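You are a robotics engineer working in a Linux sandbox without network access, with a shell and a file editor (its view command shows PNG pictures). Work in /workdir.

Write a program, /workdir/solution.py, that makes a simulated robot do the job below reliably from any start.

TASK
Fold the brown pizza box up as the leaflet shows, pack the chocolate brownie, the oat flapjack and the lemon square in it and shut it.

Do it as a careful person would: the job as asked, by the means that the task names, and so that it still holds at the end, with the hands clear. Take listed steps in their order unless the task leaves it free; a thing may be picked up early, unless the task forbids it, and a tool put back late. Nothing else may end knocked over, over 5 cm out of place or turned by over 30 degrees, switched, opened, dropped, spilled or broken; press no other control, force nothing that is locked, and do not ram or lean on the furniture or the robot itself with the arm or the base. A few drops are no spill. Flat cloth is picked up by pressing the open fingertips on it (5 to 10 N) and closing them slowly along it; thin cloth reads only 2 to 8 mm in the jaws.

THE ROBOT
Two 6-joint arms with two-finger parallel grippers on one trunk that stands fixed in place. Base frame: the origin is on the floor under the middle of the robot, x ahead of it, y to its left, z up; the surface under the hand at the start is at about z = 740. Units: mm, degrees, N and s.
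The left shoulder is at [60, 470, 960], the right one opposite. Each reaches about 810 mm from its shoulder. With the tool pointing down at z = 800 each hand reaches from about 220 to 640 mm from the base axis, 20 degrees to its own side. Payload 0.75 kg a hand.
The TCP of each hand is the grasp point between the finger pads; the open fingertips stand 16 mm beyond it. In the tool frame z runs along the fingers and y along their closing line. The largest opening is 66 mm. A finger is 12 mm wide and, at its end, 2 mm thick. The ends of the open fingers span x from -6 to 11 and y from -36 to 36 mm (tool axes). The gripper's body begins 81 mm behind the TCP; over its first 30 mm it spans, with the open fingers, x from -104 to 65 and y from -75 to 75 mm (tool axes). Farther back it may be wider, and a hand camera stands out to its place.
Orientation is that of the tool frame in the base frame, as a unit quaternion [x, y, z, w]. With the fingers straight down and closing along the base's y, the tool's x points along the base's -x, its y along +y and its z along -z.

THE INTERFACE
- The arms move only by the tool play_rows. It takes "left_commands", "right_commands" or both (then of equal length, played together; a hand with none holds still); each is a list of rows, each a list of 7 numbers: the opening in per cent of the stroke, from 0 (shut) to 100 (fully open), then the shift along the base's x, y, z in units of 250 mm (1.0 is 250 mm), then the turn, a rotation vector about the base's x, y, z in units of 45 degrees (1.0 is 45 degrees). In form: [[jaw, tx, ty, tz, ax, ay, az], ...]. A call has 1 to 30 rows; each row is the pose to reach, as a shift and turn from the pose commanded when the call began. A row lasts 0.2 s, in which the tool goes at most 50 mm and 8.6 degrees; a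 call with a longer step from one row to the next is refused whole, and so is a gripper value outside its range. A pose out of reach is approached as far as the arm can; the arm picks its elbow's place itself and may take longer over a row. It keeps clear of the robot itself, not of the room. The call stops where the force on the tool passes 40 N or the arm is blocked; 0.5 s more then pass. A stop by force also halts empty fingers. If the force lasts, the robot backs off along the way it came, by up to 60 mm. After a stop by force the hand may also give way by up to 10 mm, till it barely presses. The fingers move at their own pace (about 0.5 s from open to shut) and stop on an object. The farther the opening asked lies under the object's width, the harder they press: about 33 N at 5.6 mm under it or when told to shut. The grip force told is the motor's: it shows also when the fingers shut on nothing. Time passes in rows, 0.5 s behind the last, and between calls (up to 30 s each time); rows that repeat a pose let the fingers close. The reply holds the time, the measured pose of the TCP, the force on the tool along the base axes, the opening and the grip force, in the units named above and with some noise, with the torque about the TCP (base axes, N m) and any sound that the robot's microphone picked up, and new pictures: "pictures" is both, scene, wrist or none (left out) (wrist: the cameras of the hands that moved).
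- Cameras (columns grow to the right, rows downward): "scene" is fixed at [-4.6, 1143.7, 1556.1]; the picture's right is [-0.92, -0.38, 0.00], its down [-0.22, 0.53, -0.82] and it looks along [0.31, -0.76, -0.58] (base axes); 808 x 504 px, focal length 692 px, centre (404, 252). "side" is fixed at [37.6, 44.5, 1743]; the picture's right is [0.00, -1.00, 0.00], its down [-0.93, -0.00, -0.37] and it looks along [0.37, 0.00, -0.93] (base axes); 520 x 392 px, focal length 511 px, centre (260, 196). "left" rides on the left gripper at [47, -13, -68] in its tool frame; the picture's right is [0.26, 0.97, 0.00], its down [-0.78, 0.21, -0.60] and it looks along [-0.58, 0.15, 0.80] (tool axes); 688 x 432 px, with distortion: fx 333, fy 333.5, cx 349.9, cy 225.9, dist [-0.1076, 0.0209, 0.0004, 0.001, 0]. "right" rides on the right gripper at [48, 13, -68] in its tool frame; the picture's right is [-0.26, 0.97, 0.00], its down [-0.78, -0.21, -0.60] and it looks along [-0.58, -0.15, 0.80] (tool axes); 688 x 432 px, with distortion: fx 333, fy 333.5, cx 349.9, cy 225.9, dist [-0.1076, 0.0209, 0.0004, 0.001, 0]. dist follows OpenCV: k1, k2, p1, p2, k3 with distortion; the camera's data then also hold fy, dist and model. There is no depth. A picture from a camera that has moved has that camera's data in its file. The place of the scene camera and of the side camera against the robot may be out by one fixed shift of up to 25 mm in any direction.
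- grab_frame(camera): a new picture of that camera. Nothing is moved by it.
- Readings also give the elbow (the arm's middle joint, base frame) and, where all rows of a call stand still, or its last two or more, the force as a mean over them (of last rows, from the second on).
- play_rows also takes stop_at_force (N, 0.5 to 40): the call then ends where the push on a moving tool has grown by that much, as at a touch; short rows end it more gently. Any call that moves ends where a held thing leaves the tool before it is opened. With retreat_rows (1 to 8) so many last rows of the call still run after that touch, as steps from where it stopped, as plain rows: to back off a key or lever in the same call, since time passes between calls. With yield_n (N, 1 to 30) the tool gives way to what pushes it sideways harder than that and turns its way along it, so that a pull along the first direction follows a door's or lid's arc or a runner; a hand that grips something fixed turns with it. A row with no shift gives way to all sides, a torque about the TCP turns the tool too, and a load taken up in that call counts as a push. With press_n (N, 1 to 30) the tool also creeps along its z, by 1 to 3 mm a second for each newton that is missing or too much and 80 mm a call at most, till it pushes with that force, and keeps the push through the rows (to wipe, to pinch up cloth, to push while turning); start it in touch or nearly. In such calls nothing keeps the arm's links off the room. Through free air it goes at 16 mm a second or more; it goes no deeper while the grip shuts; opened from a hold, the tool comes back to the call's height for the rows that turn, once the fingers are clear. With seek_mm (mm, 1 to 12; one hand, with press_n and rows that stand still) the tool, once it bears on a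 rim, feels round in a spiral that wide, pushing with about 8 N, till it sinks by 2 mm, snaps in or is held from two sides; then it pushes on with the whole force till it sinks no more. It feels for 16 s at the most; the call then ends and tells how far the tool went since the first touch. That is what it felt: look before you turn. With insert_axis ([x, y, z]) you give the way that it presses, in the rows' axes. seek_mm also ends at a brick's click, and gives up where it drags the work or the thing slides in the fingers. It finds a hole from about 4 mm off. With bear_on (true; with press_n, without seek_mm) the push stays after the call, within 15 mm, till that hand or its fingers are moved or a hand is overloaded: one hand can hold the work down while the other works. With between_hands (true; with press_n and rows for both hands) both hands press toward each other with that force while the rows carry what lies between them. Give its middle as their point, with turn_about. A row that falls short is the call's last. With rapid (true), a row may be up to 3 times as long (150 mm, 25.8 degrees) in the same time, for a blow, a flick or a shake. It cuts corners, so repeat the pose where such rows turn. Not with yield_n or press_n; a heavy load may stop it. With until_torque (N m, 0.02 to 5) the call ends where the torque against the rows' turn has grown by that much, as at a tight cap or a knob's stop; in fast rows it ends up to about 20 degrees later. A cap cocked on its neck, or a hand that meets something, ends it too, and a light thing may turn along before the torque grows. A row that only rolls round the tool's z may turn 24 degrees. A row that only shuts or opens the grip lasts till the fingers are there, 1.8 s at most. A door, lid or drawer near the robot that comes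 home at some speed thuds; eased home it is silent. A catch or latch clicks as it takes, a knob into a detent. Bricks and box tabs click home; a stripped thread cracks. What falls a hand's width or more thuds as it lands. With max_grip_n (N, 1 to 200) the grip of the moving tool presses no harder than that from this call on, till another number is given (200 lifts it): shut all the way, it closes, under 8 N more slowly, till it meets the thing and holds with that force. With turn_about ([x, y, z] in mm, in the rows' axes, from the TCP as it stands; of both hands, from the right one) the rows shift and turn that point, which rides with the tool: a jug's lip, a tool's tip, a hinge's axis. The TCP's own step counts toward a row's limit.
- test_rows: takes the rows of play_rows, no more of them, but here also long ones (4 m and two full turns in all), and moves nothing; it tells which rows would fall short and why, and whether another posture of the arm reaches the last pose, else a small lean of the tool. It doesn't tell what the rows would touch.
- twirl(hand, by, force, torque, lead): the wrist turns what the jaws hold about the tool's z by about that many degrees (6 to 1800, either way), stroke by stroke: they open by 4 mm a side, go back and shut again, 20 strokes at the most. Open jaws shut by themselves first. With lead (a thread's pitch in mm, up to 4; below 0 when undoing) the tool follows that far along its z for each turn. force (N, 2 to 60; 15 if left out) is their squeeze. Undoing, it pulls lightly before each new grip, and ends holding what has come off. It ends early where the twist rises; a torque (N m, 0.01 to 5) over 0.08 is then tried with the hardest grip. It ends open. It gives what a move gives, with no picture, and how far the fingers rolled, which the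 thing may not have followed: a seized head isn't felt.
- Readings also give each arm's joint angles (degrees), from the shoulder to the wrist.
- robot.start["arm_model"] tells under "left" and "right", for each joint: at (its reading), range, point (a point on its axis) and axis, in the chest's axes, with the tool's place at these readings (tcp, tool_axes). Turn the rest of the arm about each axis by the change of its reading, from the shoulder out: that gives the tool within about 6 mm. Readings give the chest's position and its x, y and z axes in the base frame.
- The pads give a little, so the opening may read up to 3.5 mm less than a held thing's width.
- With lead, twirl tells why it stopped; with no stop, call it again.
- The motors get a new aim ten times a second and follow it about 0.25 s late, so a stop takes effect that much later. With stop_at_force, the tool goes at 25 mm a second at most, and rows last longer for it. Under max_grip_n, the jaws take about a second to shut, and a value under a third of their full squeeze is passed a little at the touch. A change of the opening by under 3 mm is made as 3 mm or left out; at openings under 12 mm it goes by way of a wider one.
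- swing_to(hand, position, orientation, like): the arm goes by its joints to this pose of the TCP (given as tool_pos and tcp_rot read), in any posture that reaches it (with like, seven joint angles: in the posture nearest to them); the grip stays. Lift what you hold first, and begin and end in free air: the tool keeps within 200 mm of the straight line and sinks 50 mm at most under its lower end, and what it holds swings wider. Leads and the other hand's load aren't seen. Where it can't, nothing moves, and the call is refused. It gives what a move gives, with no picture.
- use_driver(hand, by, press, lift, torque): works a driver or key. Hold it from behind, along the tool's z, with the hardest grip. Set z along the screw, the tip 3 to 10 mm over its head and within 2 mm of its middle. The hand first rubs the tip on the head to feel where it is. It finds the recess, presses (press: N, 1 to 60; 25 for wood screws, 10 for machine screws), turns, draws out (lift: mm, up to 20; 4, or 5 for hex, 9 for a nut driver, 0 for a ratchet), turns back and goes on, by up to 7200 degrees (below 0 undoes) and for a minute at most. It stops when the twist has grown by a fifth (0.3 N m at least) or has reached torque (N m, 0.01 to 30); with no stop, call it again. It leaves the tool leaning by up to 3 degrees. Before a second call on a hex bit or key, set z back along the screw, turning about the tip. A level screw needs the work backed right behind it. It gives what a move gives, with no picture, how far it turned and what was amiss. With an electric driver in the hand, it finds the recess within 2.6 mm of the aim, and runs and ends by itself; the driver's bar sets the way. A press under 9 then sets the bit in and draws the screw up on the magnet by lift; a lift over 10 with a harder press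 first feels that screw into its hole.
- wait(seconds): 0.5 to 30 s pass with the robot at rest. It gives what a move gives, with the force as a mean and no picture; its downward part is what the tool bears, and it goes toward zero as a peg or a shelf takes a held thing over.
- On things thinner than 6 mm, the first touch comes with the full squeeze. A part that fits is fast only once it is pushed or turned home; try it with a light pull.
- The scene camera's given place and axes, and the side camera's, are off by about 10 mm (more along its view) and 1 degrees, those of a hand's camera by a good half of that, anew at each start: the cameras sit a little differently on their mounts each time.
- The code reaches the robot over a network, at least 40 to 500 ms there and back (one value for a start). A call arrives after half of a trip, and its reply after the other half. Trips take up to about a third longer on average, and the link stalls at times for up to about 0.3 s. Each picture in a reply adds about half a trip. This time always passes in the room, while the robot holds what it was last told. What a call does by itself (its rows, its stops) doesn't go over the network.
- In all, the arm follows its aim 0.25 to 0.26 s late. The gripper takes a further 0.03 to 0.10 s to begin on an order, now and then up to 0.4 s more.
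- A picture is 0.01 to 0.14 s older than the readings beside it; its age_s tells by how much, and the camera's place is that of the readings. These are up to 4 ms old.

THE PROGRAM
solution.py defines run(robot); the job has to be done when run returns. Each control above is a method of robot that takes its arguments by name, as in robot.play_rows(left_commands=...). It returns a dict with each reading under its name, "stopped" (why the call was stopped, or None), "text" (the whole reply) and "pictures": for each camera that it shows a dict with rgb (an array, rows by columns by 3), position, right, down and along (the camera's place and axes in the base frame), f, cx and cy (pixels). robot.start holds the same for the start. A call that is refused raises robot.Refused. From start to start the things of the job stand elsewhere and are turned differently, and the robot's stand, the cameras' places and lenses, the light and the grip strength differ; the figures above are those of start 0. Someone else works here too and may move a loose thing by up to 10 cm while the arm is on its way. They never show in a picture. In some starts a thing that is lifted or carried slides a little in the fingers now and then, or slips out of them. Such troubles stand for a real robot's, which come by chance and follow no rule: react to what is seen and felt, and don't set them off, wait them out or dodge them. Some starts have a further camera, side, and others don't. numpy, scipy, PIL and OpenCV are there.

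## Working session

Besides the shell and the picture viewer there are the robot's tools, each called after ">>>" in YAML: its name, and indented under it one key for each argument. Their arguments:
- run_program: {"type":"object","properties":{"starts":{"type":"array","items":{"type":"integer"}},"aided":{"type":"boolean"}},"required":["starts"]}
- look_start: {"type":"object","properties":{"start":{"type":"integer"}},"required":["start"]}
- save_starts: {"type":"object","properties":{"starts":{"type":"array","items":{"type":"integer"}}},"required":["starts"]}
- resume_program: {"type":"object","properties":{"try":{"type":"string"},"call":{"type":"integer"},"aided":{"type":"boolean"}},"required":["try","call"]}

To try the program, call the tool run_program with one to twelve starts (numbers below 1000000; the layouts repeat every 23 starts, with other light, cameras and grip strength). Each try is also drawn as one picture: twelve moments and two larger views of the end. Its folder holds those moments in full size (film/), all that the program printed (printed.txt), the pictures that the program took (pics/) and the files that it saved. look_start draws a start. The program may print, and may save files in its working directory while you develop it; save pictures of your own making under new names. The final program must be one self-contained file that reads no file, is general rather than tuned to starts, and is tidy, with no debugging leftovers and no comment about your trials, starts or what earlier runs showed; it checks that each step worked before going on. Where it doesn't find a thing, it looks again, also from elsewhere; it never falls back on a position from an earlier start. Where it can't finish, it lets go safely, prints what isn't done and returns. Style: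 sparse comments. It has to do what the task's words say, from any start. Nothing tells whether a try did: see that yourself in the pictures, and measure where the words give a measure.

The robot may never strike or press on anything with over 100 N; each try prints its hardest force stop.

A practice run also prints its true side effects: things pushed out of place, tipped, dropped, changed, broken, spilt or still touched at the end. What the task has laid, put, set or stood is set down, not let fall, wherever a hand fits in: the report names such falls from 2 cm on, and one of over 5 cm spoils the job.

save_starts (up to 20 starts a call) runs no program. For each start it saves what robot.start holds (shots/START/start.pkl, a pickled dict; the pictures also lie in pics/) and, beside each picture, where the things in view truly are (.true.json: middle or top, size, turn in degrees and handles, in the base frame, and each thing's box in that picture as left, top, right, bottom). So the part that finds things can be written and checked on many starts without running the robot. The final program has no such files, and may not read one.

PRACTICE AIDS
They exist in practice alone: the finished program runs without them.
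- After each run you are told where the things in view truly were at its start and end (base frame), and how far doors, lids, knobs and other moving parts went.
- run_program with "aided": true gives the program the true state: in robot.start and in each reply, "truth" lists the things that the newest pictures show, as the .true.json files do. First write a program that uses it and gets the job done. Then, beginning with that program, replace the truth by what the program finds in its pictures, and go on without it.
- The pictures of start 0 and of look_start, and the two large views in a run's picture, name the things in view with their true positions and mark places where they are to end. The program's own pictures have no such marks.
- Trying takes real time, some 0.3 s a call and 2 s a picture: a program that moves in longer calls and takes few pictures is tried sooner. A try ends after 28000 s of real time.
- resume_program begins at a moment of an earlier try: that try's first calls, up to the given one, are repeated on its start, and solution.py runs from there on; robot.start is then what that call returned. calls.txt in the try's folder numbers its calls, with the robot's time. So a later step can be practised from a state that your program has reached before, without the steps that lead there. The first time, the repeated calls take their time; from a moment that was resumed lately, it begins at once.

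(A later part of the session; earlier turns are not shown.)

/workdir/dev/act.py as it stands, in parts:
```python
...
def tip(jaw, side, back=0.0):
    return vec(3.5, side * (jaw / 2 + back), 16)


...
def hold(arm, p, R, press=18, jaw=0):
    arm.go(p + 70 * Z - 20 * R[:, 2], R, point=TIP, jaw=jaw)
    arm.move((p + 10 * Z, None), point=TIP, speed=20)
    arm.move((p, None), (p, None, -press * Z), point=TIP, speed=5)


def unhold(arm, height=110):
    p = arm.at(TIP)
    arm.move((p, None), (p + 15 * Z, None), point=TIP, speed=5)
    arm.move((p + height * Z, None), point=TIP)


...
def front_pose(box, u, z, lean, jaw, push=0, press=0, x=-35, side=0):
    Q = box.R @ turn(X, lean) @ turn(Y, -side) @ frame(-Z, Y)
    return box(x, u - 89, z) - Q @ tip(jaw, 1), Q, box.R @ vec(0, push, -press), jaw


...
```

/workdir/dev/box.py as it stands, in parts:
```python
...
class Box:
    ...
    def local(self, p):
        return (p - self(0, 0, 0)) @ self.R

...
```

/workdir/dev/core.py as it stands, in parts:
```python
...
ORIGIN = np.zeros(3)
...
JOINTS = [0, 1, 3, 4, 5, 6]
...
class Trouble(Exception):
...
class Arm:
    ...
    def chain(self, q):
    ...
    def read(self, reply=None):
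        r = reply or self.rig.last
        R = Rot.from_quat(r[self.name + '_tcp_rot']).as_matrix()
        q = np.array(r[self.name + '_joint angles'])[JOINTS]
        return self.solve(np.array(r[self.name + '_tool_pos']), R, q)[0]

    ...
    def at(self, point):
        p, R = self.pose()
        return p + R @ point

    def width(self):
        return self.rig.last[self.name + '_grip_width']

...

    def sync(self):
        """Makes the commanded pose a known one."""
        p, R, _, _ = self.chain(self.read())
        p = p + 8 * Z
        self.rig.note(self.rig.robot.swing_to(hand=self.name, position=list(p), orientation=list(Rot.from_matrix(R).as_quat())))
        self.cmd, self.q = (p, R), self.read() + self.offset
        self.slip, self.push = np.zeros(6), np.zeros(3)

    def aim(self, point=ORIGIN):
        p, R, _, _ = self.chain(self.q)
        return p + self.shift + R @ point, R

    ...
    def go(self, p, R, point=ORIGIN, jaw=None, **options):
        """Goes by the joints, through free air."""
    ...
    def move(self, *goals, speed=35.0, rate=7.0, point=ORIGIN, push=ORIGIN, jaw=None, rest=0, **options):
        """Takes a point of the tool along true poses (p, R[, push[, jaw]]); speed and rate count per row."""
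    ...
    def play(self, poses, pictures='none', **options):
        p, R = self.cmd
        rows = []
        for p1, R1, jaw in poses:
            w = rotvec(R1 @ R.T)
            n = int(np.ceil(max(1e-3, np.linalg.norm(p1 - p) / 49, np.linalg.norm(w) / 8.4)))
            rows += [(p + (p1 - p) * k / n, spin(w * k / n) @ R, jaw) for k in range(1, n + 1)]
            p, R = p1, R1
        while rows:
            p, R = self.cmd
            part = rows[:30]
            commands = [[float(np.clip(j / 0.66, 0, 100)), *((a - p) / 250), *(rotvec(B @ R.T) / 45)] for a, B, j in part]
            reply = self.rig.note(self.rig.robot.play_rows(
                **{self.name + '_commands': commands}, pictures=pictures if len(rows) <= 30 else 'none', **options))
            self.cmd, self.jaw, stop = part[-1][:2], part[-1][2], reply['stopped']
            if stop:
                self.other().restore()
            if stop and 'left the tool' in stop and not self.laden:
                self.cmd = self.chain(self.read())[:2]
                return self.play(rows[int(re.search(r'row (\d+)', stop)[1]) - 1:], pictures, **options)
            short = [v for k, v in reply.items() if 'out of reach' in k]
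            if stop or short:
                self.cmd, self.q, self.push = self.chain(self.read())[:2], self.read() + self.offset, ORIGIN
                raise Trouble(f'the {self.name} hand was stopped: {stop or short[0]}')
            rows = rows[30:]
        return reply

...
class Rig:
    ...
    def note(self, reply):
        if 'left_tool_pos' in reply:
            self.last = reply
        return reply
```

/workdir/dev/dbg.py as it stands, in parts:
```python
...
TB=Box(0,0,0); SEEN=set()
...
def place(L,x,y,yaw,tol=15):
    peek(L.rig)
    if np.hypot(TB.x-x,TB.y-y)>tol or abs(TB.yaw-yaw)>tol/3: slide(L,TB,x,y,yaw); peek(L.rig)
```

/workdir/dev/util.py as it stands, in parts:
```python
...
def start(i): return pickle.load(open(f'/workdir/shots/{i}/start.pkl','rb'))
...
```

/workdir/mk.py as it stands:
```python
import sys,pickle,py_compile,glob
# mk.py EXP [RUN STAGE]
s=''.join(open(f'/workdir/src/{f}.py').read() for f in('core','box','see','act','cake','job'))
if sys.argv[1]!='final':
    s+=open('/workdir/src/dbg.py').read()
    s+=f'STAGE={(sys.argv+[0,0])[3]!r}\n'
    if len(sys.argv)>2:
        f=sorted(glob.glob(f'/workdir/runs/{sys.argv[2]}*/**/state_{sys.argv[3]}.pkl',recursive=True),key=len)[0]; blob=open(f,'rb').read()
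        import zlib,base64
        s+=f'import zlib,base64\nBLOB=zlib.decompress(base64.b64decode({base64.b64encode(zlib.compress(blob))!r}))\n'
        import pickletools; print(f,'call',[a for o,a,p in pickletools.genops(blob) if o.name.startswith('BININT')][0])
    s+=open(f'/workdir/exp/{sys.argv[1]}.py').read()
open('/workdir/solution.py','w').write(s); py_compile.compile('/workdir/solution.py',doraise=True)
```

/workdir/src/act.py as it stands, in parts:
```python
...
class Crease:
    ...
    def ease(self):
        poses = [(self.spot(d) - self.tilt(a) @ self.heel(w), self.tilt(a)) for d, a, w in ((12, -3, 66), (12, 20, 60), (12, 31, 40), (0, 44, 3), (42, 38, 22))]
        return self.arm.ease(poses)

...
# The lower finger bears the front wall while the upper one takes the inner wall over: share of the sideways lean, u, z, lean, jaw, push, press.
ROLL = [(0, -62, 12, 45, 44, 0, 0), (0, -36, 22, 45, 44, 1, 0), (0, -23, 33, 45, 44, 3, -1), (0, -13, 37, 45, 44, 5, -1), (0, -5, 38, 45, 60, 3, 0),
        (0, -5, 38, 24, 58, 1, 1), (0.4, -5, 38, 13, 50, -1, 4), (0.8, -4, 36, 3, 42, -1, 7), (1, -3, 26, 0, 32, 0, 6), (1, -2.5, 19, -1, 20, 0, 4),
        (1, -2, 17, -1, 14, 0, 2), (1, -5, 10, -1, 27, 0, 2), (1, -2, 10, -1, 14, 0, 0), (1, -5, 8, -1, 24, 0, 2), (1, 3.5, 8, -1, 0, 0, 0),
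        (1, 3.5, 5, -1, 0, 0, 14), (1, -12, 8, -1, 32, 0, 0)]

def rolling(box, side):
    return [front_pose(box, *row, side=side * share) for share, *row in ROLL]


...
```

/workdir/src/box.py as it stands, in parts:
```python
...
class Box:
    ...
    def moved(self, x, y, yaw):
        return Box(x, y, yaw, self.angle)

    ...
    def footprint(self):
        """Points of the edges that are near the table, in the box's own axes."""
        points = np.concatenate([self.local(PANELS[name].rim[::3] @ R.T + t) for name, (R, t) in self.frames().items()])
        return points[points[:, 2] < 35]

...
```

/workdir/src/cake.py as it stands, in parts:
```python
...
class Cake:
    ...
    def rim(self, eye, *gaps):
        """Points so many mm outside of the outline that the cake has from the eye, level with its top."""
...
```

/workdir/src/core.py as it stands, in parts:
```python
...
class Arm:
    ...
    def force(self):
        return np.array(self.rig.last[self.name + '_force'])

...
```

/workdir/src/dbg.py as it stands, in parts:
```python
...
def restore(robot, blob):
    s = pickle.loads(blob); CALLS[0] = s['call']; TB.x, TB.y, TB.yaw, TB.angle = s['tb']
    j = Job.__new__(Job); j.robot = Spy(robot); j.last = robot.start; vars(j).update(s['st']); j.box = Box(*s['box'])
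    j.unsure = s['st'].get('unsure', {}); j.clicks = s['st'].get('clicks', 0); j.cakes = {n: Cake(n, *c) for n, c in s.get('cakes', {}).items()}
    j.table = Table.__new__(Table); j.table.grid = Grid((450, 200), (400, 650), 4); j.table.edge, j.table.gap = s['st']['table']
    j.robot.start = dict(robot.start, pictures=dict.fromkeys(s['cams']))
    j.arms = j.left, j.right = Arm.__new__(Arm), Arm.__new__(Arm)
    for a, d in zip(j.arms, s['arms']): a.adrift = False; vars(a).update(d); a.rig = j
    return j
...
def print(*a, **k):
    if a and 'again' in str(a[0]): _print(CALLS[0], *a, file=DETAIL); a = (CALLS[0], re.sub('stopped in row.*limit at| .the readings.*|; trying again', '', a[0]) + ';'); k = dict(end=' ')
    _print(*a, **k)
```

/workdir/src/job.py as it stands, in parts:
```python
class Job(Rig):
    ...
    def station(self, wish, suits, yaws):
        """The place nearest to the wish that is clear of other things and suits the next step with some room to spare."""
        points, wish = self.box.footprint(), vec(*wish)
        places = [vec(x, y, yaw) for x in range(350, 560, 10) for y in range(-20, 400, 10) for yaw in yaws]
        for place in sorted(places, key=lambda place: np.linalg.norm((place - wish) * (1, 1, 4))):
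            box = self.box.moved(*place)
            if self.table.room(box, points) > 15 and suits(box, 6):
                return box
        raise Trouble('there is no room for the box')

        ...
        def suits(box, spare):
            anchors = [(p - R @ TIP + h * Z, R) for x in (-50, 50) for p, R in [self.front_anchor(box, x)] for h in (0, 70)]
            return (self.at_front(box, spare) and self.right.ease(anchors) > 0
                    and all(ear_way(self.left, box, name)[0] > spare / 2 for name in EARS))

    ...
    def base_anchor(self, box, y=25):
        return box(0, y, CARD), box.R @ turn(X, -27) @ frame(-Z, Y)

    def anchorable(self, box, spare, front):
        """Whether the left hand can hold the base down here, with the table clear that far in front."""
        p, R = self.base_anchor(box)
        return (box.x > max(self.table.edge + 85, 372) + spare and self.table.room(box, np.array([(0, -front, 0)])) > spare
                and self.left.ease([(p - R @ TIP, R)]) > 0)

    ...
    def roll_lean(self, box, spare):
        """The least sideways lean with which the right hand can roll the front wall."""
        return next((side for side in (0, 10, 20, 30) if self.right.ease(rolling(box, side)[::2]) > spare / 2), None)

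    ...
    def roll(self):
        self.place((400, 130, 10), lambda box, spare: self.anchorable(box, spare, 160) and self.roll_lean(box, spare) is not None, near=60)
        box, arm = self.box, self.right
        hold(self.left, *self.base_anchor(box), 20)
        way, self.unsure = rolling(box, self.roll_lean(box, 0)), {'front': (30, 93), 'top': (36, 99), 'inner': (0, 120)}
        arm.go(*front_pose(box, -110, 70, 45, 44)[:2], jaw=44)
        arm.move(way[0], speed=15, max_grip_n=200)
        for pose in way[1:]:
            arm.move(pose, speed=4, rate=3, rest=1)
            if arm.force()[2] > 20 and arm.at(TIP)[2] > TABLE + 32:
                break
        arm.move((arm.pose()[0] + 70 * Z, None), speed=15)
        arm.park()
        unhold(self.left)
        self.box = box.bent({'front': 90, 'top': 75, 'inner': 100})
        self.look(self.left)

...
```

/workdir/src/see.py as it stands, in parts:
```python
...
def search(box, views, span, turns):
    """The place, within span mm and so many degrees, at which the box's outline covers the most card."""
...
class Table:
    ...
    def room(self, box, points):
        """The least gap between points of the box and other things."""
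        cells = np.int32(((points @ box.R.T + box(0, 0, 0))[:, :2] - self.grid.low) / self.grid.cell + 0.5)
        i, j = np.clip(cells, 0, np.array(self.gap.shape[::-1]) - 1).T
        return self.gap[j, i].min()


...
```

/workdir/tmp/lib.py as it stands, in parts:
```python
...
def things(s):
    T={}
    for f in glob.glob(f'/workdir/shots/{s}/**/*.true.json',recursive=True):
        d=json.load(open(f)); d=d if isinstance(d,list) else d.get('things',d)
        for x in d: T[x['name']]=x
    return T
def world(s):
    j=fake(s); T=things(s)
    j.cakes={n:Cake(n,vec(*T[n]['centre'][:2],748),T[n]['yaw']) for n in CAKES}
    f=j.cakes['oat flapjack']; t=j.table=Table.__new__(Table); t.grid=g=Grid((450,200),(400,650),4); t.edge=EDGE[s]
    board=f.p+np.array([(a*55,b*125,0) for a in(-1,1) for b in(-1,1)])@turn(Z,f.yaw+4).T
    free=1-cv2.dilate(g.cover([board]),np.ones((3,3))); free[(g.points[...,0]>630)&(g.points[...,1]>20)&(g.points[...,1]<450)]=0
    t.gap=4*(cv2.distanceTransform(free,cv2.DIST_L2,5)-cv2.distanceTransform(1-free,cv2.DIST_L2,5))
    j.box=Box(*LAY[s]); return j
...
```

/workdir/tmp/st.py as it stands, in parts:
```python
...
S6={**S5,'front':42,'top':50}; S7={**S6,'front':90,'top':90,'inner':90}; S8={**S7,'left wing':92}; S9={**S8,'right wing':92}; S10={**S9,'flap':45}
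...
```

```bash
cd /workdir; python3 - <<'E'
s=open('mk.py').read()
a=s.index("    if len(sys.argv)>2:"); b=s.index("    s+=open(f'/workdir/exp/")
s=s[:a]+'''    if len(sys.argv)>2:
        import zlib,base64,pickletools
        s+='import zlib,base64\\nBLOB=[]\\n'
        for run in sys.argv[2].split(','):
            f=sorted(glob.glob(f'/workdir/runs/{run}/state_{sys.argv[3]}.pkl') or glob.glob(f'/workdir/runs/{run}*/state_{sys.argv[3]}.pkl'),key=len)[0]; blob=open(f,'rb').read()
            s+=f'BLOB.append(zlib.decompress(base64.b64decode({base64.b64encode(zlib.compress(blob))!r})))\\n'
            print(f,'call',[a for o,a,p in pickletools.genops(blob) if o.name.startswith('BININT')][0])
'''+s[b:]
open('mk.py','w').write(s)
s=open('src/dbg.py').read()
s=s.replace("    s = pickle.loads(blob); CALLS","""    s = min(map(pickle.loads, blob), key=lambda s: sum(np.abs(a['q'] - a['error'][:6] - np.array(robot.start[a['name'] + '_joint angles'])[JOINTS]).sum() for a in s['arms']))
    CALLS""")
open('src/dbg.py','w').write(s)
s=open('src/core.py').read()
old=s[s.index("            if stop and 'left the tool' in stop and not self.laden:"):s.index("            short = [v for")]
new='''            if stop and 'left the tool' in stop and not self.laden:
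                rows = rows[int(re.search(r'row (\\d+)', stop)[1]) - 1:]
                self.swing(*rows[0][:2])
                return self.play(rows, pictures, **options)
'''
s=s.replace(old,new)
old=s[s.index("    def sync(self):"):s.index("    def aim(self")]
new='''    def swing(self, p, R):
        """Makes this the commanded pose, which after a stop is known only roughly."""
        reply = self.rig.note(self.rig.robot.swing_to(hand=self.name, position=list(p), orientation=list(Rot.from_matrix(R).as_quat()),
                                                      like=list(self.rig.last[self.name + '_joint angles'])))
        self.cmd, self.adrift = (p, R), bool(reply['stopped'])

    def sync(self):
        if self.adrift or np.linalg.norm(self.pose()[0] - self.aim()[0]) > 12:
            p, R, _, _ = self.chain(self.read())
            self.swing(p + 8 * Z, R)
            self.q, self.slip, self.push = self.read() + self.offset, np.zeros(6), np.zeros(3)

'''
s=s.replace(old,new)
open('src/core.py','w').write(s)
E
cat > exp/d.py <<'E'
VERBOSE[0]=0
HEAD=[(0,-62,12,45,44,0,0),(0,-36,22,45,44,1,0),(0,-23,33,45,44,3,-1)]
V={
'H':[(0,-13,37,45,44,3,-1),(0,-8,38,45,44,3,0),(0,-8,38,30,43,2,3),(0.4,-8,38,16,40,0,6),(0.8,-8,36,5,37,0,8),(1,-5,28,0,31,0,6)],
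'I':[(0,-15,37,45,44,3,-1),(0,-11,38,45,44,2,0),(0,-11,38,30,43,1,3),(0.4,-11,38,16,40,0,6),(0.8,-10,36,5,37,0,8),(1,-6,28,0,31,0,6)],
'K':[(0,-15,37,45,44,3,-1),(0,-13,36,45,44,2,0),(0,-14,36,30,44,0,3),(0.4,-14,36,16,42,-1,6),(0.8,-12,34,5,39,-1,8),(1,-7,28,0,32,0,6)],
'J':[(0,-13,37,45,44,5,-1),(0,-3,38,45,44,4,0),(0,-3,38,30,43,3,3),(0.4,-9,38,16,42,-1,6),(0.8,-10,35,5,40,-1,8),(1,-5,28,0,31,0,6)],
}
@guard
def run(j):
    j.place((400, 130, 10), lambda box, spare: j.anchorable(box, spare, 160) and j.roll_lean(box, spare) is not None, near=60)
    box,arm=j.box,j.right; side=j.roll_lean(box,0)
    hold(j.left,*j.base_anchor(box),20)
    for name,rows in V.items():
        way=[front_pose(box,*row,side=side*share) for share,*row in HEAD+rows]
        arm.go(*front_pose(box,-110,70,45,44)[:2],jaw=44); arm.move(way[0],speed=15,max_grip_n=200); out=[]
        for k,pose in enumerate(way[1:]):
            arm.move(pose,speed=4,rate=3,rest=1); A=TB.angle; _,y,z=box.local(arm.at(tip(arm.width(),-1)))
            if k>=3: out.append(f"{y+89:.0f},{z:.0f} F{arm.force()[2]:.0f} {A['front']:.0f}/{A['top']:.0f}/{A['inner']:.0f} e{max(A['left front ear'],A['right front ear']):.0f}")
            if arm.force()[2]>19: break
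        print(name,' | '.join(out))
        arm.move((arm.aim()[0]+80*Z,None,ORIGIN,60),speed=10); arm.move((arm.aim()[0]-80*box.R@Y,None))
    unhold(j.left)
E
python3 - <<'E'
s=open('/workdir/src/act.py').read()
a=s.index("ROLL = ["); b=s.index("def rolling")
s=s[:a]+'''ROLL = [(0, -62, 12, 45, 44, 0, 0), (0, -36, 22, 45, 44, 1, 0), (0, -23, 33, 45, 44, 3, -1), (0, -13, 37, 45, 44, 5, -1), (0, -3, 38, 45, 44, 6, 0),
        (0, -3, 38, 30, 43, 5, 3), (0.4, -3, 38, 16, 40, 3, 6), (0.8, -3, 36, 5, 37, 1, 8), (1, -3, 28, 0, 31, 0, 6), (1, -2.5, 21, -1, 20, 0, 4),
        (1, -2, 19, -1, 14, 0, 2), (1, -5, 10, -1, 23, 0, 0), (1, 3.5, 9, -1, 0, 0, 0), (1, 3.5, 5, -1, 0, 0, 14), (1, -12, 8, -1, 32, 0, 0)]


'''+s[b:]
open('/workdir/src/act.py','w').write(s)
E
python3 mk.py d 094_start12,094_start18,094_start22 wall_top
```

```text
/workdir/runs/094_start12/state_wall_top.pkl call 304
/workdir/runs/094_start18/state_wall_top.pkl call 278
/workdir/runs/094_start22/state_wall_top.pkl call 452
```

>>> resume_program:
  try: "094_start12"
  call: 304
  aided: true

```text
start 12: the program ran to its end; ended at 954 s after 63 calls; force stops 0; side effects: none; picture: runs/097_start12/film.png
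truly, at the start (base frame, mm): brown pizza box middle [505.0, 173.0, 741.0], turned -2.0 degrees; chocolate brownie middle [377.0, -156.0, 758.0], turned -148.0 degrees; brown pizza box inside top [505.0, 174.0, 743.0], turned -2.0 degrees; oat flapjack middle [412.0, -228.0, 757.0], turned -158.0 degrees; lemon square middle [448.0, -299.0, 757.0], turned -151.0 degrees; white serving board middle [412.0, -228.0, 744.0], turned -154.0 degrees; brown pizza box left front ear middle [393.0, 62.0, 741.0], turned to -0.0 degrees (shut 90.0, open 0.0); brown pizza box left side middle [397.0, 177.0, 741.0], turned to 0.0 degrees (shut 90.0, open 0.0); brown pizza box front wall middle [501.0, 59.0, 741.0], turned to -0.0 degrees (shut 90.0, open 0.0); brown pizza box wall top middle [499.0, 32.0, 741.0], turned to -0.0 degrees (shut 90.0, open 0.0); brown pizza box inner wall middle [498.0, 5.0, 741.0], turned to 0.0 degrees (shut 90.0, open 0.0); brown pizza box left back ear middle [401.0, 289.0, 741.0], turned to 0.0 degrees (shut 90.0, open 0.0); brown pizza box back wall middle [509.0, 286.0, 741.0], turned to -0.0 degrees (shut 90.0, open 0.0); brown pizza box right front ear middle [608.0, 54.0, 741.0], turned to -0.0 degrees (shut 90.0, open 0.0); brown pizza box right side middle [613.0, 168.0, 741.0], turned to 0.0 degrees (shut 90.0, open 0.0); brown pizza box left lid wing middle [415.0, 401.0, 741.0], turned to 0.0 degrees (shut 90.0, open 0.0)
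truly, at the end (base frame, mm): brown pizza box middle [405.0, 135.0, 742.0], turned 11.0 degrees; chocolate brownie middle [377.0, -156.0, 758.0], turned -148.0 degrees; brown pizza box inside top [405.0, 137.0, 743.0], turned 11.0 degrees; oat flapjack middle [412.0, -228.0, 757.0], turned -158.0 degrees; lemon square middle [448.0, -299.0, 757.0], turned -151.0 degrees; brown pizza box wall top middle [427.0, 20.0, 783.0], turned to 57.7 degrees (shut 90.0, open 0.0); brown pizza box inner wall middle [423.0, 42.0, 797.0], turned to 42.3 degrees (shut 90.0, open 0.0); brown pizza box front wall middle [424.0, 33.0, 761.0], turned to 52.7 degrees (shut 90.0, open 0.0); brown pizza box right back ear middle [452.0, 231.0, 771.0], turned to 89.7 degrees (shut 90.0, open 0.0); brown pizza box left back ear middle [331.0, 208.0, 768.0], turned to 90.6 degrees (shut 90.0, open 0.0); brown pizza box left front ear middle [365.0, 39.0, 768.0], turned to 87.8 degrees (shut 90.0, open 0.0); brown pizza box right front ear middle [482.0, 61.0, 772.0], turned to 86.9 degrees (shut 90.0, open 0.0); brown pizza box right side middle [494.0, 152.0, 765.0], turned to 75.8 degrees (shut 90.0, open 0.0); brown pizza box left side middle [320.0, 119.0, 766.0], turned to 83.9 degrees (shut 90.0, open 0.0); brown pizza box back wall middle [385.0, 247.0, 742.0], turned to 0.0 degrees (shut 90.0, open 0.0); brown pizza box lid middle [365.0, 353.0, 741.0], turned to -0.0 degrees (shut 90.0, open 0.0)
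truly, parts that move: brown pizza box left front ear turns from 90 (shut) to 0 (open) degrees: -0 at the start, -11.7 to 153.9 on the way, 87.8 at the end; brown pizza box left side turns from 90 (shut) to 0 (open) degrees: 0 at the start, 0 to 140.1 on the way, 83.9 at the end; brown pizza box front wall turns from 90 (shut) to 0 (open) degrees: -0 at the start, -3.5 to 91.3 on the way, 52.7 at the end; brown pizza box wall top turns from 90 (shut) to 0 (open) degrees: -0 at the start, -0.5 to 99 on the way, 57.7 at the end; brown pizza box inner wall turns from 90 (shut) to 0 (open) degrees: 0 at the start, 0 to 86.4 on the way, 42.3 at the end; brown pizza box left back ear turns from 90 (shut) to 0 (open) degrees: 0 at the start, -11.7 to 155.9 on the way, 90.6 at the end; brown pizza box back wall turns from 90 (shut) to 0 (open) degrees: -0 at the start, -1.4 to 0.8 on the way, 0 at the end; brown pizza box right front ear turns from 90 (shut) to 0 (open) degrees: -0 at the start, -3.4 to 147.9 on the way, 86.9 at the end
H -6,36 F3 83/55/17 e98 | -4,36 F5 89/60/22 e111 | -5,35 F6 87/77/29 e111 | -3,42 F16 88/73/35 e111 | -0,42 F23 91/53/61 e111
I -8,35 F2 79/55/26 e96 | -7,37 F6 85/55/31 e106 | -8,35 F7 83/69/43 e106 | -5,39 F15 85/62/54 e105 | -1,38 F17 90/46/77 e105
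K -12,34 F3 73/55/33 e92 | -10,37 F7 81/54/36 e104 | -12,33 F8 80/64/51 e106 | -8,40 F17 82/59/57 e106 | -2,39 F16 89/35/86 e106
J -1,37 F3 90/47/36 e115 | -1,36 F5 91/48/36 e117 | -3,40 F10 91/52/43 e121 | -4,41 F16 91/44/64 e119 | -0,44 F22 91/40/71 e117
```

>>> resume_program:
  try: "094_start18"
  call: 278
  aided: true

```text
start 18: the program ran to its end; ended at 918 s after 63 calls; force stops 0; side effects: none; picture: runs/098_start18/film.png
truly, at the start (base frame, mm): brown pizza box middle [453.0, 99.0, 741.0], turned 31.0 degrees; chocolate brownie middle [468.0, -292.0, 758.0], turned -49.0 degrees; brown pizza box inside top [452.0, 100.0, 743.0], turned 31.0 degrees; oat flapjack middle [533.0, -245.0, 757.0], turned -59.0 degrees; lemon square middle [598.0, -199.0, 757.0], turned -52.0 degrees; brown pizza box left back ear middle [303.0, 141.0, 741.0], turned to 0.0 degrees (shut 90.0, open 0.0); brown pizza box left side middle [360.0, 44.0, 741.0], turned to 0.0 degrees (shut 90.0, open 0.0); brown pizza box back wall middle [395.0, 196.0, 741.0], turned to -0.0 degrees (shut 90.0, open 0.0); brown pizza box left front ear middle [419.0, -55.0, 741.0], turned to -0.0 degrees (shut 90.0, open 0.0); white serving board middle [533.0, -245.0, 744.0], turned -55.0 degrees; brown pizza box left lid wing middle [254.0, 242.0, 741.0], turned to 0.0 degrees (shut 90.0, open 0.0); brown pizza box lid middle [340.0, 289.0, 741.0], turned to 0.0 degrees (shut 90.0, open 0.0); brown pizza box right back ear middle [488.0, 251.0, 741.0], turned to 0.0 degrees (shut 90.0, open 0.0); brown pizza box inner wall middle [539.0, -45.0, 741.0], turned to -0.0 degrees (shut 90.0, open 0.0); brown pizza box front wall middle [511.0, 2.0, 741.0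], turned to -0.0 degrees (shut 90.0, open 0.0); brown pizza box right side middle [546.0, 154.0, 741.0], turned to -0.0 degrees (shut 90.0, open 0.0)
truly, at the end (base frame, mm): brown pizza box middle [405.0, 129.0, 742.0], turned 10.0 degrees; chocolate brownie middle [468.0, -292.0, 758.0], turned -49.0 degrees; brown pizza box inside top [405.0, 131.0, 743.0], turned 10.0 degrees; oat flapjack middle [533.0, -245.0, 757.0], turned -59.0 degrees; lemon square middle [598.0, -199.0, 757.0], turned -52.0 degrees; brown pizza box wall top middle [426.0, 15.0, 783.0], turned to 56.6 degrees (shut 90.0, open 0.0); brown pizza box inner wall middle [422.0, 35.0, 799.0], turned to 37.8 degrees (shut 90.0, open 0.0); brown pizza box front wall middle [423.0, 27.0, 761.0], turned to 53.0 degrees (shut 90.0, open 0.0); brown pizza box left back ear middle [329.0, 202.0, 770.0], turned to 90.9 degrees (shut 90.0, open 0.0); brown pizza box right back ear middle [450.0, 225.0, 770.0], turned to 89.9 degrees (shut 90.0, open 0.0); brown pizza box left front ear middle [362.0, 33.0, 770.0], turned to 86.9 degrees (shut 90.0, open 0.0); brown pizza box right front ear middle [479.0, 54.0, 770.0], turned to 86.9 degrees (shut 90.0, open 0.0); brown pizza box left side middle [318.0, 114.0, 765.0], turned to 79.6 degrees (shut 90.0, open 0.0); brown pizza box right side middle [491.0, 145.0, 765.0], turned to 80.7 degrees (shut 90.0, open 0.0); brown pizza box back wall middle [385.0, 241.0, 741.0], turned to -0.0 degrees (shut 90.0, open 0.0); brown pizza box lid middle [366.0, 347.0, 741.0], turned to 0.0 degrees (shut 90.0, open 0.0)
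truly, parts that move: brown pizza box left back ear turns from 90 (shut) to 0 (open) degrees: 0 at the start, -8.8 to 156.1 on the way, 90.9 at the end; brown pizza box left side turns from 90 (shut) to 0 (open) degrees: 0 at the start, 0 to 139.2 on the way, 79.6 at the end; brown pizza box back wall turns from 90 (shut) to 0 (open) degrees: -0 at the start, -1.1 to 0.3 on the way, -0 at the end; brown pizza box left front ear turns from 90 (shut) to 0 (open) degrees: -0 at the start, -8.8 to 155.5 on the way, 86.9 at the end; brown pizza box left lid wing turns from 90 (shut) to 0 (open) degrees: 0 at the start, 0 to 0 on the way, 0 at the end; brown pizza box lid turns from 90 (shut) to 0 (open) degrees: 0 at the start, -0.1 to 0.1 on the way, 0 at the end; brown pizza box right back ear turns from 90 (shut) to 0 (open) degrees: 0 at the start, -3.9 to 154.2 on the way, 89.9 at the end; brown pizza box inner wall turns from 90 (shut) to 0 (open) degrees: -0 at the start, -0 to 71.5 on the way, 37.8 at the end
H -5,36 F4 85/55/16 e96 | -4,37 F5 91/58/23 e104 | -4,39 F11 91/67/30 e106 | -7,25 F5 88/97/37 e90 | -3,22 F7 89/98/50 e90
I -9,35 F3 79/58/22 e91 | -8,37 F6 86/58/28 e101 | -10,31 F5 83/82/38 e94 | -11,25 F6 88/94/48 e90 | -5,20 F5 88/97/50 e90
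K -10,36 F3 77/57/24 e91 | -10,37 F7 83/59/31 e100 | -14,33 F10 80/77/42 e96 | -9,37 F14 82/69/55 e96 | -7,20 F4 88/81/72 e89
J -1,35 F4 93/46/34 e108 | -2,35 F4 92/43/44 e105 | -4,40 F11 92/40/58 e104 | -5,44 F19 91/39/67 e103 | -5,18 F4 88/84/69 e89
```

```bash
cd /workdir; cat > exp/d.py <<'E'
VERBOSE[0]=0
HEAD=[(0,-62,12,45,44,0,0),(0,-36,22,45,44,1,0),(0,-23,33,45,44,3,-1),(0,-14,37,45,44,3,-1),(0,-10,38,45,44,2,0),(0,-10,38,30,43,1,3),(0.4,-10,38,16,40,0,6)]
V={
'L':[(0.6,-20,36,10,42,-2,8),(0.8,-22,32,4,40,-2,8),(1,-17,26,0,36,0,8),(1,-8,24,0,30,0,7)],
'M':[(0.6,-26,34,12,44,-3,8),(0.8,-26,28,4,42,-2,8),(1,-20,20,0,38,0,8),(1,-9,20,0,30,0,7)],
}
@guard
def run(j):
    j.place((400, 130, 10), lambda box, spare: j.anchorable(box, spare, 160) and j.roll_lean(box, spare) is not None, near=60)
    box,arm=j.box,j.right; side=j.roll_lean(box,0)
    hold(j.left,*j.base_anchor(box),20)
    for name,rows in V.items():
        way=[front_pose(box,*row,side=side*share) for share,*row in HEAD+rows+ROLL[9:]]
        arm.go(*front_pose(box,-110,70,45,44)[:2],jaw=44); arm.move(way[0],speed=15,max_grip_n=200); out=[]
        for k,pose in enumerate(way[1:]):
            arm.move(pose,speed=4,rate=3,rest=1); A=TB.angle; _,y,z=box.local(arm.at(tip(arm.width(),-1)))
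            if k>=4: out.append(f"{y+89:.0f},{z:.0f} F{arm.force()[2]:.0f} w{arm.width():.0f} {A['front']:.0f}/{A['top']:.0f}/{A['inner']:.0f} e{max(A['left front ear'],A['right front ear']):.0f}")
            if arm.force()[2]>22 and z>30: break
        arm.move((arm.aim()[0]+80*Z,None,ORIGIN,60),speed=10); arm.move((arm.aim()[0]-80*box.R@Y,None))
        print(name,' | '.join(out),TB.angle['front'])
        if TB.angle['front']>80: break
    unhold(j.left)
E
python3 mk.py d 094_start12 wall_top
```

```text
/workdir/runs/094_start12/state_wall_top.pkl call 304
```

>>> resume_program:
  try: "094_start12"
  call: 304
  aided: true

```text
start 12: the program ran to its end; ended at 910 s after 40 calls; force stops 0; side effects: none; picture: runs/099_start12/film.png
truly, at the start (base frame, mm): brown pizza box middle [505.0, 173.0, 741.0], turned -2.0 degrees; chocolate brownie middle [377.0, -156.0, 758.0], turned -148.0 degrees; brown pizza box inside top [505.0, 174.0, 743.0], turned -2.0 degrees; oat flapjack middle [412.0, -228.0, 757.0], turned -158.0 degrees; lemon square middle [448.0, -299.0, 757.0], turned -151.0 degrees; white serving board middle [412.0, -228.0, 744.0], turned -154.0 degrees; brown pizza box left front ear middle [393.0, 62.0, 741.0], turned to -0.0 degrees (shut 90.0, open 0.0); brown pizza box left side middle [397.0, 177.0, 741.0], turned to 0.0 degrees (shut 90.0, open 0.0); brown pizza box front wall middle [501.0, 59.0, 741.0], turned to -0.0 degrees (shut 90.0, open 0.0); brown pizza box wall top middle [499.0, 32.0, 741.0], turned to -0.0 degrees (shut 90.0, open 0.0); brown pizza box inner wall middle [498.0, 5.0, 741.0], turned to 0.0 degrees (shut 90.0, open 0.0); brown pizza box left back ear middle [401.0, 289.0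, 741.0], turned to 0.0 degrees (shut 90.0, open 0.0); brown pizza box back wall middle [509.0, 286.0, 741.0], turned to -0.0 degrees (shut 90.0, open 0.0); brown pizza box right front ear middle [608.0, 54.0, 741.0], turned to -0.0 degrees (shut 90.0, open 0.0); brown pizza box right side middle [613.0, 168.0, 741.0], turned to 0.0 degrees (shut 90.0, open 0.0); brown pizza box left lid wing middle [415.0, 401.0, 741.0], turned to 0.0 degrees (shut 90.0, open 0.0)
truly, at the end (base frame, mm): brown pizza box middle [405.0, 136.0, 742.0], turned 11.0 degrees; chocolate brownie middle [377.0, -156.0, 758.0], turned -148.0 degrees; brown pizza box inside top [405.0, 138.0, 743.0], turned 11.0 degrees; oat flapjack middle [412.0, -228.0, 757.0], turned -158.0 degrees; lemon square middle [448.0, -299.0, 757.0], turned -151.0 degrees; brown pizza box inner wall middle [424.0, 37.0, 804.0], turned to 19.5 degrees (shut 90.0, open 0.0); brown pizza box wall top middle [427.0, 21.0, 783.0], turned to 58.4 degrees (shut 90.0, open 0.0); brown pizza box right back ear middle [452.0, 232.0, 771.0], turned to 89.7 degrees (shut 90.0, open 0.0); brown pizza box front wall middle [425.0, 34.0, 761.0], turned to 52.5 degrees (shut 90.0, open 0.0); brown pizza box left back ear middle [331.0, 209.0, 768.0], turned to 90.6 degrees (shut 90.0, open 0.0); brown pizza box right side middle [494.0, 153.0, 765.0], turned to 75.8 degrees (shut 90.0, open 0.0); brown pizza box left side middle [320.0, 120.0, 766.0], turned to 83.9 degrees (shut 90.0, open 0.0); brown pizza box left front ear middle [365.0, 40.0, 768.0], turned to 88.0 degrees (shut 90.0, open 0.0); brown pizza box right front ear middle [482.0, 62.0, 772.0], turned to 86.9 degrees (shut 90.0, open 0.0); brown pizza box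 back wall middle [384.0, 247.0, 742.0], turned to 0.0 degrees (shut 90.0, open 0.0); brown pizza box lid middle [364.0, 353.0, 742.0], turned to -0.0 degrees (shut 90.0, open 0.0)
truly, parts that move: brown pizza box left front ear turns from 90 (shut) to 0 (open) degrees: -0 at the start, -0 to 92.7 on the way, 88 at the end; brown pizza box left side turns from 90 (shut) to 0 (open) degrees: 0 at the start, 0 to 89.5 on the way, 83.9 at the end; brown pizza box front wall turns from 90 (shut) to 0 (open) degrees: -0 at the start, -0 to 87.3 on the way, 52.5 at the end; brown pizza box wall top turns from 90 (shut) to 0 (open) degrees: -0 at the start, -0 to 78.4 on the way, 58.4 at the end; brown pizza box inner wall turns from 90 (shut) to 0 (open) degrees: 0 at the start, 0 to 41.5 on the way, 19.5 at the end; brown pizza box left back ear turns from 90 (shut) to 0 (open) degrees: 0 at the start, 0 to 90.6 on the way, 90.6 at the end; brown pizza box back wall turns from 90 (shut) to 0 (open) degrees: -0 at the start, -0 to -0 on the way, 0 at the end; brown pizza box right front ear turns from 90 (shut) to 0 (open) degrees: -0 at the start, -0 to 110.5 on the way, 86.9 at the end
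L -6,36 F6 w44 87/62/23 e110 | -7,35 F8 w39 85/78/29 e110 | -12,38 F12 w44 85/77/31 e110 | -11,42 F16 w41 84/77/33 e108 | -6,45 F26 w37 85/71/42 e108 52.5
M -6,36 F6 w44 87/60/23 e108 | -6,35 F6 w39 86/77/30 e110 | -18,38 F6 w44 83/78/31 e106 | -17,43 F23 w42 83/78/33 e106 52.5
```

```bash
cd /workdir; python3 tmp/st.py 1 6 7 22
```

```text
 1 RS 430,230,0 ears 420,240,-10 IW 400,230,0 FW 410,230,-10 top 400,200,0 roll NONE latch 400,150,0 LW 420,150,-10 RW 420,150,0 FL 400,150,0 lid 420,130,0
 6 RS 430,240,0 ears 390,240,0 IW 400,240,0 FW 390,230,0 top 400,200,0 roll NONE latch 400,150,0 LW 400,150,-10 RW 410,150,0 FL 400,150,0 lid 400,140,0
 7 RS 410,260,0 ears 380,250,0 IW 390,250,0 FW 390,240,-10 top 400,200,0 roll NONE latch 400,160,0 LW 400,160,0 RW 410,170,0 FL 400,160,0 lid 360,140,0
22 RS 430,230,0 ears 400,230,0 IW 400,230,0 FW 400,220,0 top 400,200,0 roll 480,100,10 latch 400,150,0 LW 400,150,0 RW 410,150,0 FL 400,150,0 lid 400,120,0
```

```bash
cd /workdir; python3 - <<'E'
s=open('/workdir/src/act.py').read()
a=s.index("ROLL = ["); b=s.index("def rolling")
s=s[:a]+'''ROLL = [(0, -62, 12, 45, 44, 0, 0), (0, -36, 22, 45, 44, 1, 0), (0, -23, 33, 45, 44, 3, -1), (0, -14, 37, 45, 44, 3, -1), (0, -10, 38, 45, 44, 2, 0),
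        (0, -10, 38, 30, 43, 1, 3), (0.4, -10, 38, 16, 40, 0, 6), (0.8, -9, 36, 5, 37, 0, 8), (1, -5, 28, 0, 31, 0, 6), (1, -2.5, 21, -1, 20, 0, 4),
        (1, -2, 19, -1, 14, 0, 2), (1, -5, 10, -1, 23, 0, 0), (1, 3.5, 9, -1, 0, 0, 0), (1, 3.5, 5, -1, 0, 0, 14), (1, -12, 8, -1, 32, 0, 0)]


'''+s[b:]
open('/workdir/src/act.py','w').write(s)
E
cat > tmp/r.py <<'E'
exec(open('/workdir/tmp/st.py').read().split('def one')[0])
j=world(1)
for yaw in (-10,0,10,20,30,40):
    out=[]
    for x in (360,380,400,430,460,500):
        best={}
        for side in (0,10,20,30,40):
            ys=[y for y in range(260,40,-10)]
            best[side]=next((y for y in ys if j.right.ease(rolling(Box(x,y,yaw,S6),side)[::2])>3),0)
        out.append(f"{x}:"+'/'.join(str(v) for v in best.values()))
    print(yaw,' '.join(out))
for s in (1,6,7,22):
    j=world(s); pts=Box(0,0,0,S6).footprint(); print('lay',s,'edge',j.table.edge,[c.p.round()[:2] for c in j.cakes.values()])
    for yaw in (-10,0,10,20,30):
        print('  ',yaw,[(x,next((y for y in range(40,300,10) if j.table.room(Box(x,y,yaw,S6),pts)>15),0),next((y for y in range(40,300,10) if j.table.room(Box(x,y,yaw,S6),np.array([(0,-160,0)]))>6),0)) for x in (380,400,420,460)])
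E
python3 tmp/r.py
```

```text
-10 360:0/0/0/0/0 380:0/0/0/0/0 400:90/110/0/0/0 430:70/90/100/0/0 460:0/70/80/90/0 500:0/0/50/70/70
0 360:110/130/140/150/0 380:100/120/130/140/150 400:80/110/120/130/140 430:60/90/110/120/130 460:0/60/90/100/110 500:0/0/60/80/90
10 360:100/120/150/160/170 380:80/110/140/150/160 400:70/100/130/140/150 430:0/80/110/130/140 460:0/60/90/110/130 500:0/0/60/80/80
20 360:80/120/150/170/180 380:70/110/140/160/160 400:50/90/120/140/140 430:0/70/110/110/110 460:0/0/70/70/70 500:0/0/0/0/0
30 360:70/110/130/130/130 380:50/100/100/100/100 400:0/70/70/70/70 430:0/0/0/0/0 460:0/0/0/0/0 500:0/0/0/0/0
40 360:0/0/0/0/0 380:0/0/0/0/0 400:0/0/0/0/0 430:0/0/0/0/0 460:0/0/0/0/0 500:0/0/0/0/0
lay 1 edge 318 [array([443., -53.]), array([ 507., -101.]), array([ 571., -149.])]
   -10 [(380, 180, 40), (400, 180, 40), (420, 170, 40), (460, 240, 190)]
   0 [(380, 170, 40), (400, 170, 40), (420, 170, 180), (460, 170, 180)]
   10 [(380, 160, 40), (400, 160, 180), (420, 170, 190), (460, 170, 160)]
   20 [(380, 160, 180), (400, 160, 180), (420, 170, 160), (460, 190, 140)]
   30 [(380, 160, 160), (400, 170, 150), (420, 180, 130), (460, 190, 100)]
lay 6 edge 298 [array([468., -50.]), array([537., -91.]), array([ 605., -132.])]
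   -10 [(380, 180, 40), (400, 180, 40), (420, 180, 40), (460, 240, 40)]
   0 [(380, 170, 40), (400, 170, 40), (420, 170, 40), (460, 170, 200)]
   10 [(380, 160, 40), (400, 170, 40), (420, 170, 40), (460, 180, 180)]
   20 [(380, 160, 40), (400, 160, 190), (420, 170, 180), (460, 180, 160)]
   30 [(380, 150, 180), (400, 160, 160), (420, 170, 150), (460, 190, 130)]
lay 7 edge 218 [array([519.,  -2.]), array([446., -35.]), array([373., -69.])]
   -10 [(380, 190, 160), (400, 200, 170), (420, 210, 180), (460, 240, 40)]
   0 [(380, 190, 170), (400, 200, 180), (420, 200, 190), (460, 220, 40)]
   10 [(380, 180, 180), (400, 190, 190), (420, 200, 40), (460, 210, 40)]
   20 [(380, 170, 190), (400, 180, 40), (420, 190, 40), (460, 200, 40)]
   30 [(380, 170, 190), (400, 180, 40), (420, 190, 40), (460, 210, 40)]
lay 22 edge 154 [array([ 436., -184.]), array([ 385., -123.]), array([333., -62.])]
   -10 [(380, 160, 180), (400, 150, 160), (420, 150, 130), (460, 240, 90)]
   0 [(380, 160, 150), (400, 160, 130), (420, 160, 100), (460, 130, 60)]
   10 [(380, 170, 120), (400, 170, 100), (420, 170, 70), (460, 120, 40)]
   20 [(380, 180, 80), (400, 170, 60), (420, 150, 40), (460, 100, 40)]
   30 [(380, 170, 40), (400, 150, 40), (420, 120, 40), (460, 70, 40)]
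```

```bash
cd /workdir; python3 - <<'E'
import re
s=open('src/job.py').read()
old=s[s.index("        for place in sorted(places, key=lambda place: np.linalg.norm((place - wish)"):s.index("        raise Trouble('there is no room for the box')")]
new='''        places.sort(key=lambda place: np.linalg.norm((place - wish) * (1, 1, 4)))
        for (gap, spare), place in product(((15, 6), (8, 4), (0, 2)), places):
            box = self.box.moved(*place)
            if self.table.room(box, points) > gap and suits(box, spare):
                return box
'''
s=s.replace(old,new)
s=s.replace("(box.x > max(self.table.edge + 85, 372) + spare and self.table.room(box, np.array([(0, -front, 0)])) > spare","(box.x > max(self.table.edge + 65, 372) + spare and self.table.room(box, np.array([(0, -front, 0)])) > spare")
s=s.replace("self.anchorable(box, spare, 160) and self.roll_lean","self.anchorable(box, spare, 125) and self.roll_lean")
s=s.replace("arm.go(*front_pose(box, -110, 70, 45, 44)[:2], jaw=44)","arm.go(*front_pose(box, -100, 80, 45, 44)[:2], jaw=44)")
open('src/job.py','w').write(s)
s=open('src/see.py').read()
s=s.replace('''        """The least gap between points of the box and other things."""''','''        """The least gap between points of the box and other things; a raised point may stand over the board's rim."""''')
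s=s.replace("        return self.gap[j, i].min()","        return (self.gap[j, i] + 16 * (points[:, 2] > 14)).min()")
open('src/see.py','w').write(s)
s=open('src/act.py').read()
s=s.replace("ROLL = [(0, -62, 12, 45, 44, 0, 0), (0, -36, 22, 45, 44, 1, 0),","ROLL = [(0, -66, 28, 45, 44, 0, 0), (0, -36, 24, 45, 44, 1, 0),")
open('src/act.py','w').write(s)
E
python3 - <<'E'
exec(open('/workdir/tmp/lib.py').read())
print({n for s in range(23) for n in things(s) if 'pizza box ' not in n})
E
python3 tmp/st.py
```

```text
{'oat flapjack', 'lemon square', 'white serving board', 'brown pizza box', 'chocolate brownie'}
 0 RS 430,230,0 ears 400,220,0 IW 400,220,0 FW 400,200,0 top 400,200,0 roll 400,130,10 latch 400,150,0 LW 400,150,0 RW 410,150,0 FL 400,150,0 lid 400,110,0
 1 RS 430,230,0 ears 400,230,0 IW 400,230,0 FW 400,220,0 top 400,200,0 roll 390,150,10 latch 400,150,0 LW 420,150,-10 RW 420,150,0 FL 400,150,0 lid 420,130,0
 2 RS 430,230,0 ears 400,220,0 IW 400,220,0 FW 400,200,0 top 400,200,0 roll 400,130,10 latch 400,150,0 LW 420,150,0 RW 410,150,0 FL 400,150,0 lid 400,110,0
 3 RS 430,230,0 ears 400,220,0 IW 400,220,0 FW 400,200,0 top 400,200,0 roll 400,130,10 latch 400,150,0 LW 420,150,0 RW 410,150,0 FL 400,150,0 lid 400,110,0
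 4 RS 430,230,0 ears 400,220,0 IW 400,220,0 FW 400,200,0 top 400,200,0 roll 400,130,10 latch 400,150,0 LW 420,150,-10 RW 420,150,0 FL 400,150,0 lid 420,110,0
 5 RS 430,230,0 ears 400,220,0 IW 400,220,0 FW 400,200,0 top 400,200,0 roll 400,130,10 latch 400,150,0 LW 410,150,-10 RW 410,150,0 FL 400,150,0 lid 410,110,0
 6 RS 430,240,0 ears 390,240,0 IW 400,240,0 FW 400,220,0 top 400,200,0 roll 390,150,10 latch 400,150,0 LW 400,150,-10 RW 410,150,0 FL 400,150,0 lid 400,140,0
 7 RS 410,260,0 ears 380,250,0 IW 390,250,0 FW 390,230,0 top 400,200,0 roll 380,150,20 latch 400,160,0 LW 400,160,0 RW 410,160,0 FL 400,160,0 lid 380,150,0
 8 RS 430,230,0 ears 400,220,0 IW 400,220,0 FW 400,200,0 top 400,200,0 roll 400,130,10 latch 400,150,0 LW 400,150,0 RW 410,150,0 FL 400,150,0 lid 390,110,0
 9 RS 430,230,0 ears 400,220,0 IW 400,220,0 FW 400,200,0 top 400,200,0 roll 400,130,10 latch 400,150,0 LW 430,150,0 RW 410,150,0 FL 400,150,0 lid 400,110,0
10 RS 430,230,0 ears 400,220,0 IW 400,220,0 FW 400,200,0 top 400,200,0 roll 400,130,10 latch 400,150,0 LW 400,150,0 RW 410,150,0 FL 400,150,0 lid 400,110,0
11 RS 430,230,0 ears 400,220,0 IW 400,220,0 FW 400,200,0 top 400,200,0 roll 400,130,10 latch 400,150,0 LW 410,150,0 RW 410,150,0 FL 400,150,0 lid 400,110,0
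12 RS 430,230,0 ears 400,220,0 IW 400,220,0 FW 400,200,0 top 400,200,0 roll 400,130,10 latch 400,150,0 LW 400,150,0 RW 410,150,0 FL 400,150,0 lid 400,110,0
13 RS 430,230,0 ears 400,220,0 IW 400,220,0 FW 400,200,0 top 400,200,0 roll 400,130,10 latch 400,150,0 LW 410,150,-10 RW 420,150,0 FL 400,150,0 lid 410,110,0
14 RS 430,230,0 ears 400,220,0 IW 400,220,0 FW 400,200,0 top 400,200,0 roll 400,130,10 latch 400,150,0 LW 410,150,0 RW 410,150,0 FL 400,150,0 lid 400,110,0
15 RS 430,230,0 ears 400,220,0 IW 400,220,0 FW 400,200,0 top 400,200,0 roll 400,130,10 latch 400,150,0 LW 400,150,0 RW 410,150,0 FL 400,150,0 lid 400,110,0
16 RS 430,230,0 ears 400,220,0 IW 400,220,0 FW 400,200,0 top 400,200,0 roll 400,130,10 latch 400,150,0 LW 400,150,0 RW 410,150,0 FL 400,150,0 lid 400,110,0
17 RS 430,230,0 ears 400,220,0 IW 400,220,0 FW 400,200,0 top 400,200,0 roll 400,130,10 latch 400,150,0 LW 410,150,0 RW 410,150,0 FL 400,150,0 lid 400,110,0
18 RS 430,230,0 ears 400,220,0 IW 400,220,0 FW 400,200,0 top 400,200,0 roll 400,130,10 latch 400,150,0 LW 420,150,-10 RW 430,150,0 FL 400,150,0 lid 420,110,0
19 RS 430,230,0 ears 400,220,0 IW 400,220,0 FW 400,200,0 top 400,200,0 roll 400,130,10 latch 400,150,0 LW 410,150,-10 RW 410,150,0 FL 400,150,0 lid 410,110,0
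20 RS 430,230,0 ears 400,220,0 IW 400,220,0 FW 400,200,0 top 400,200,0 roll 400,130,10 latch 400,150,0 LW 400,150,0 RW 410,150,0 FL 400,150,0 lid 400,110,0
21 RS 430,230,0 ears 400,220,0 IW 400,220,0 FW 400,200,0 top 400,200,0 roll 400,130,10 latch 400,150,0 LW 410,150,0 RW 410,150,0 FL 400,150,0 lid 400,110,0
22 RS 430,230,0 ears 400,230,0 IW 400,230,0 FW 400,210,0 top 400,200,0 roll 380,150,10 latch 400,150,0 LW 400,150,0 RW 410,150,0 FL 400,150,0 lid 400,120,0
```

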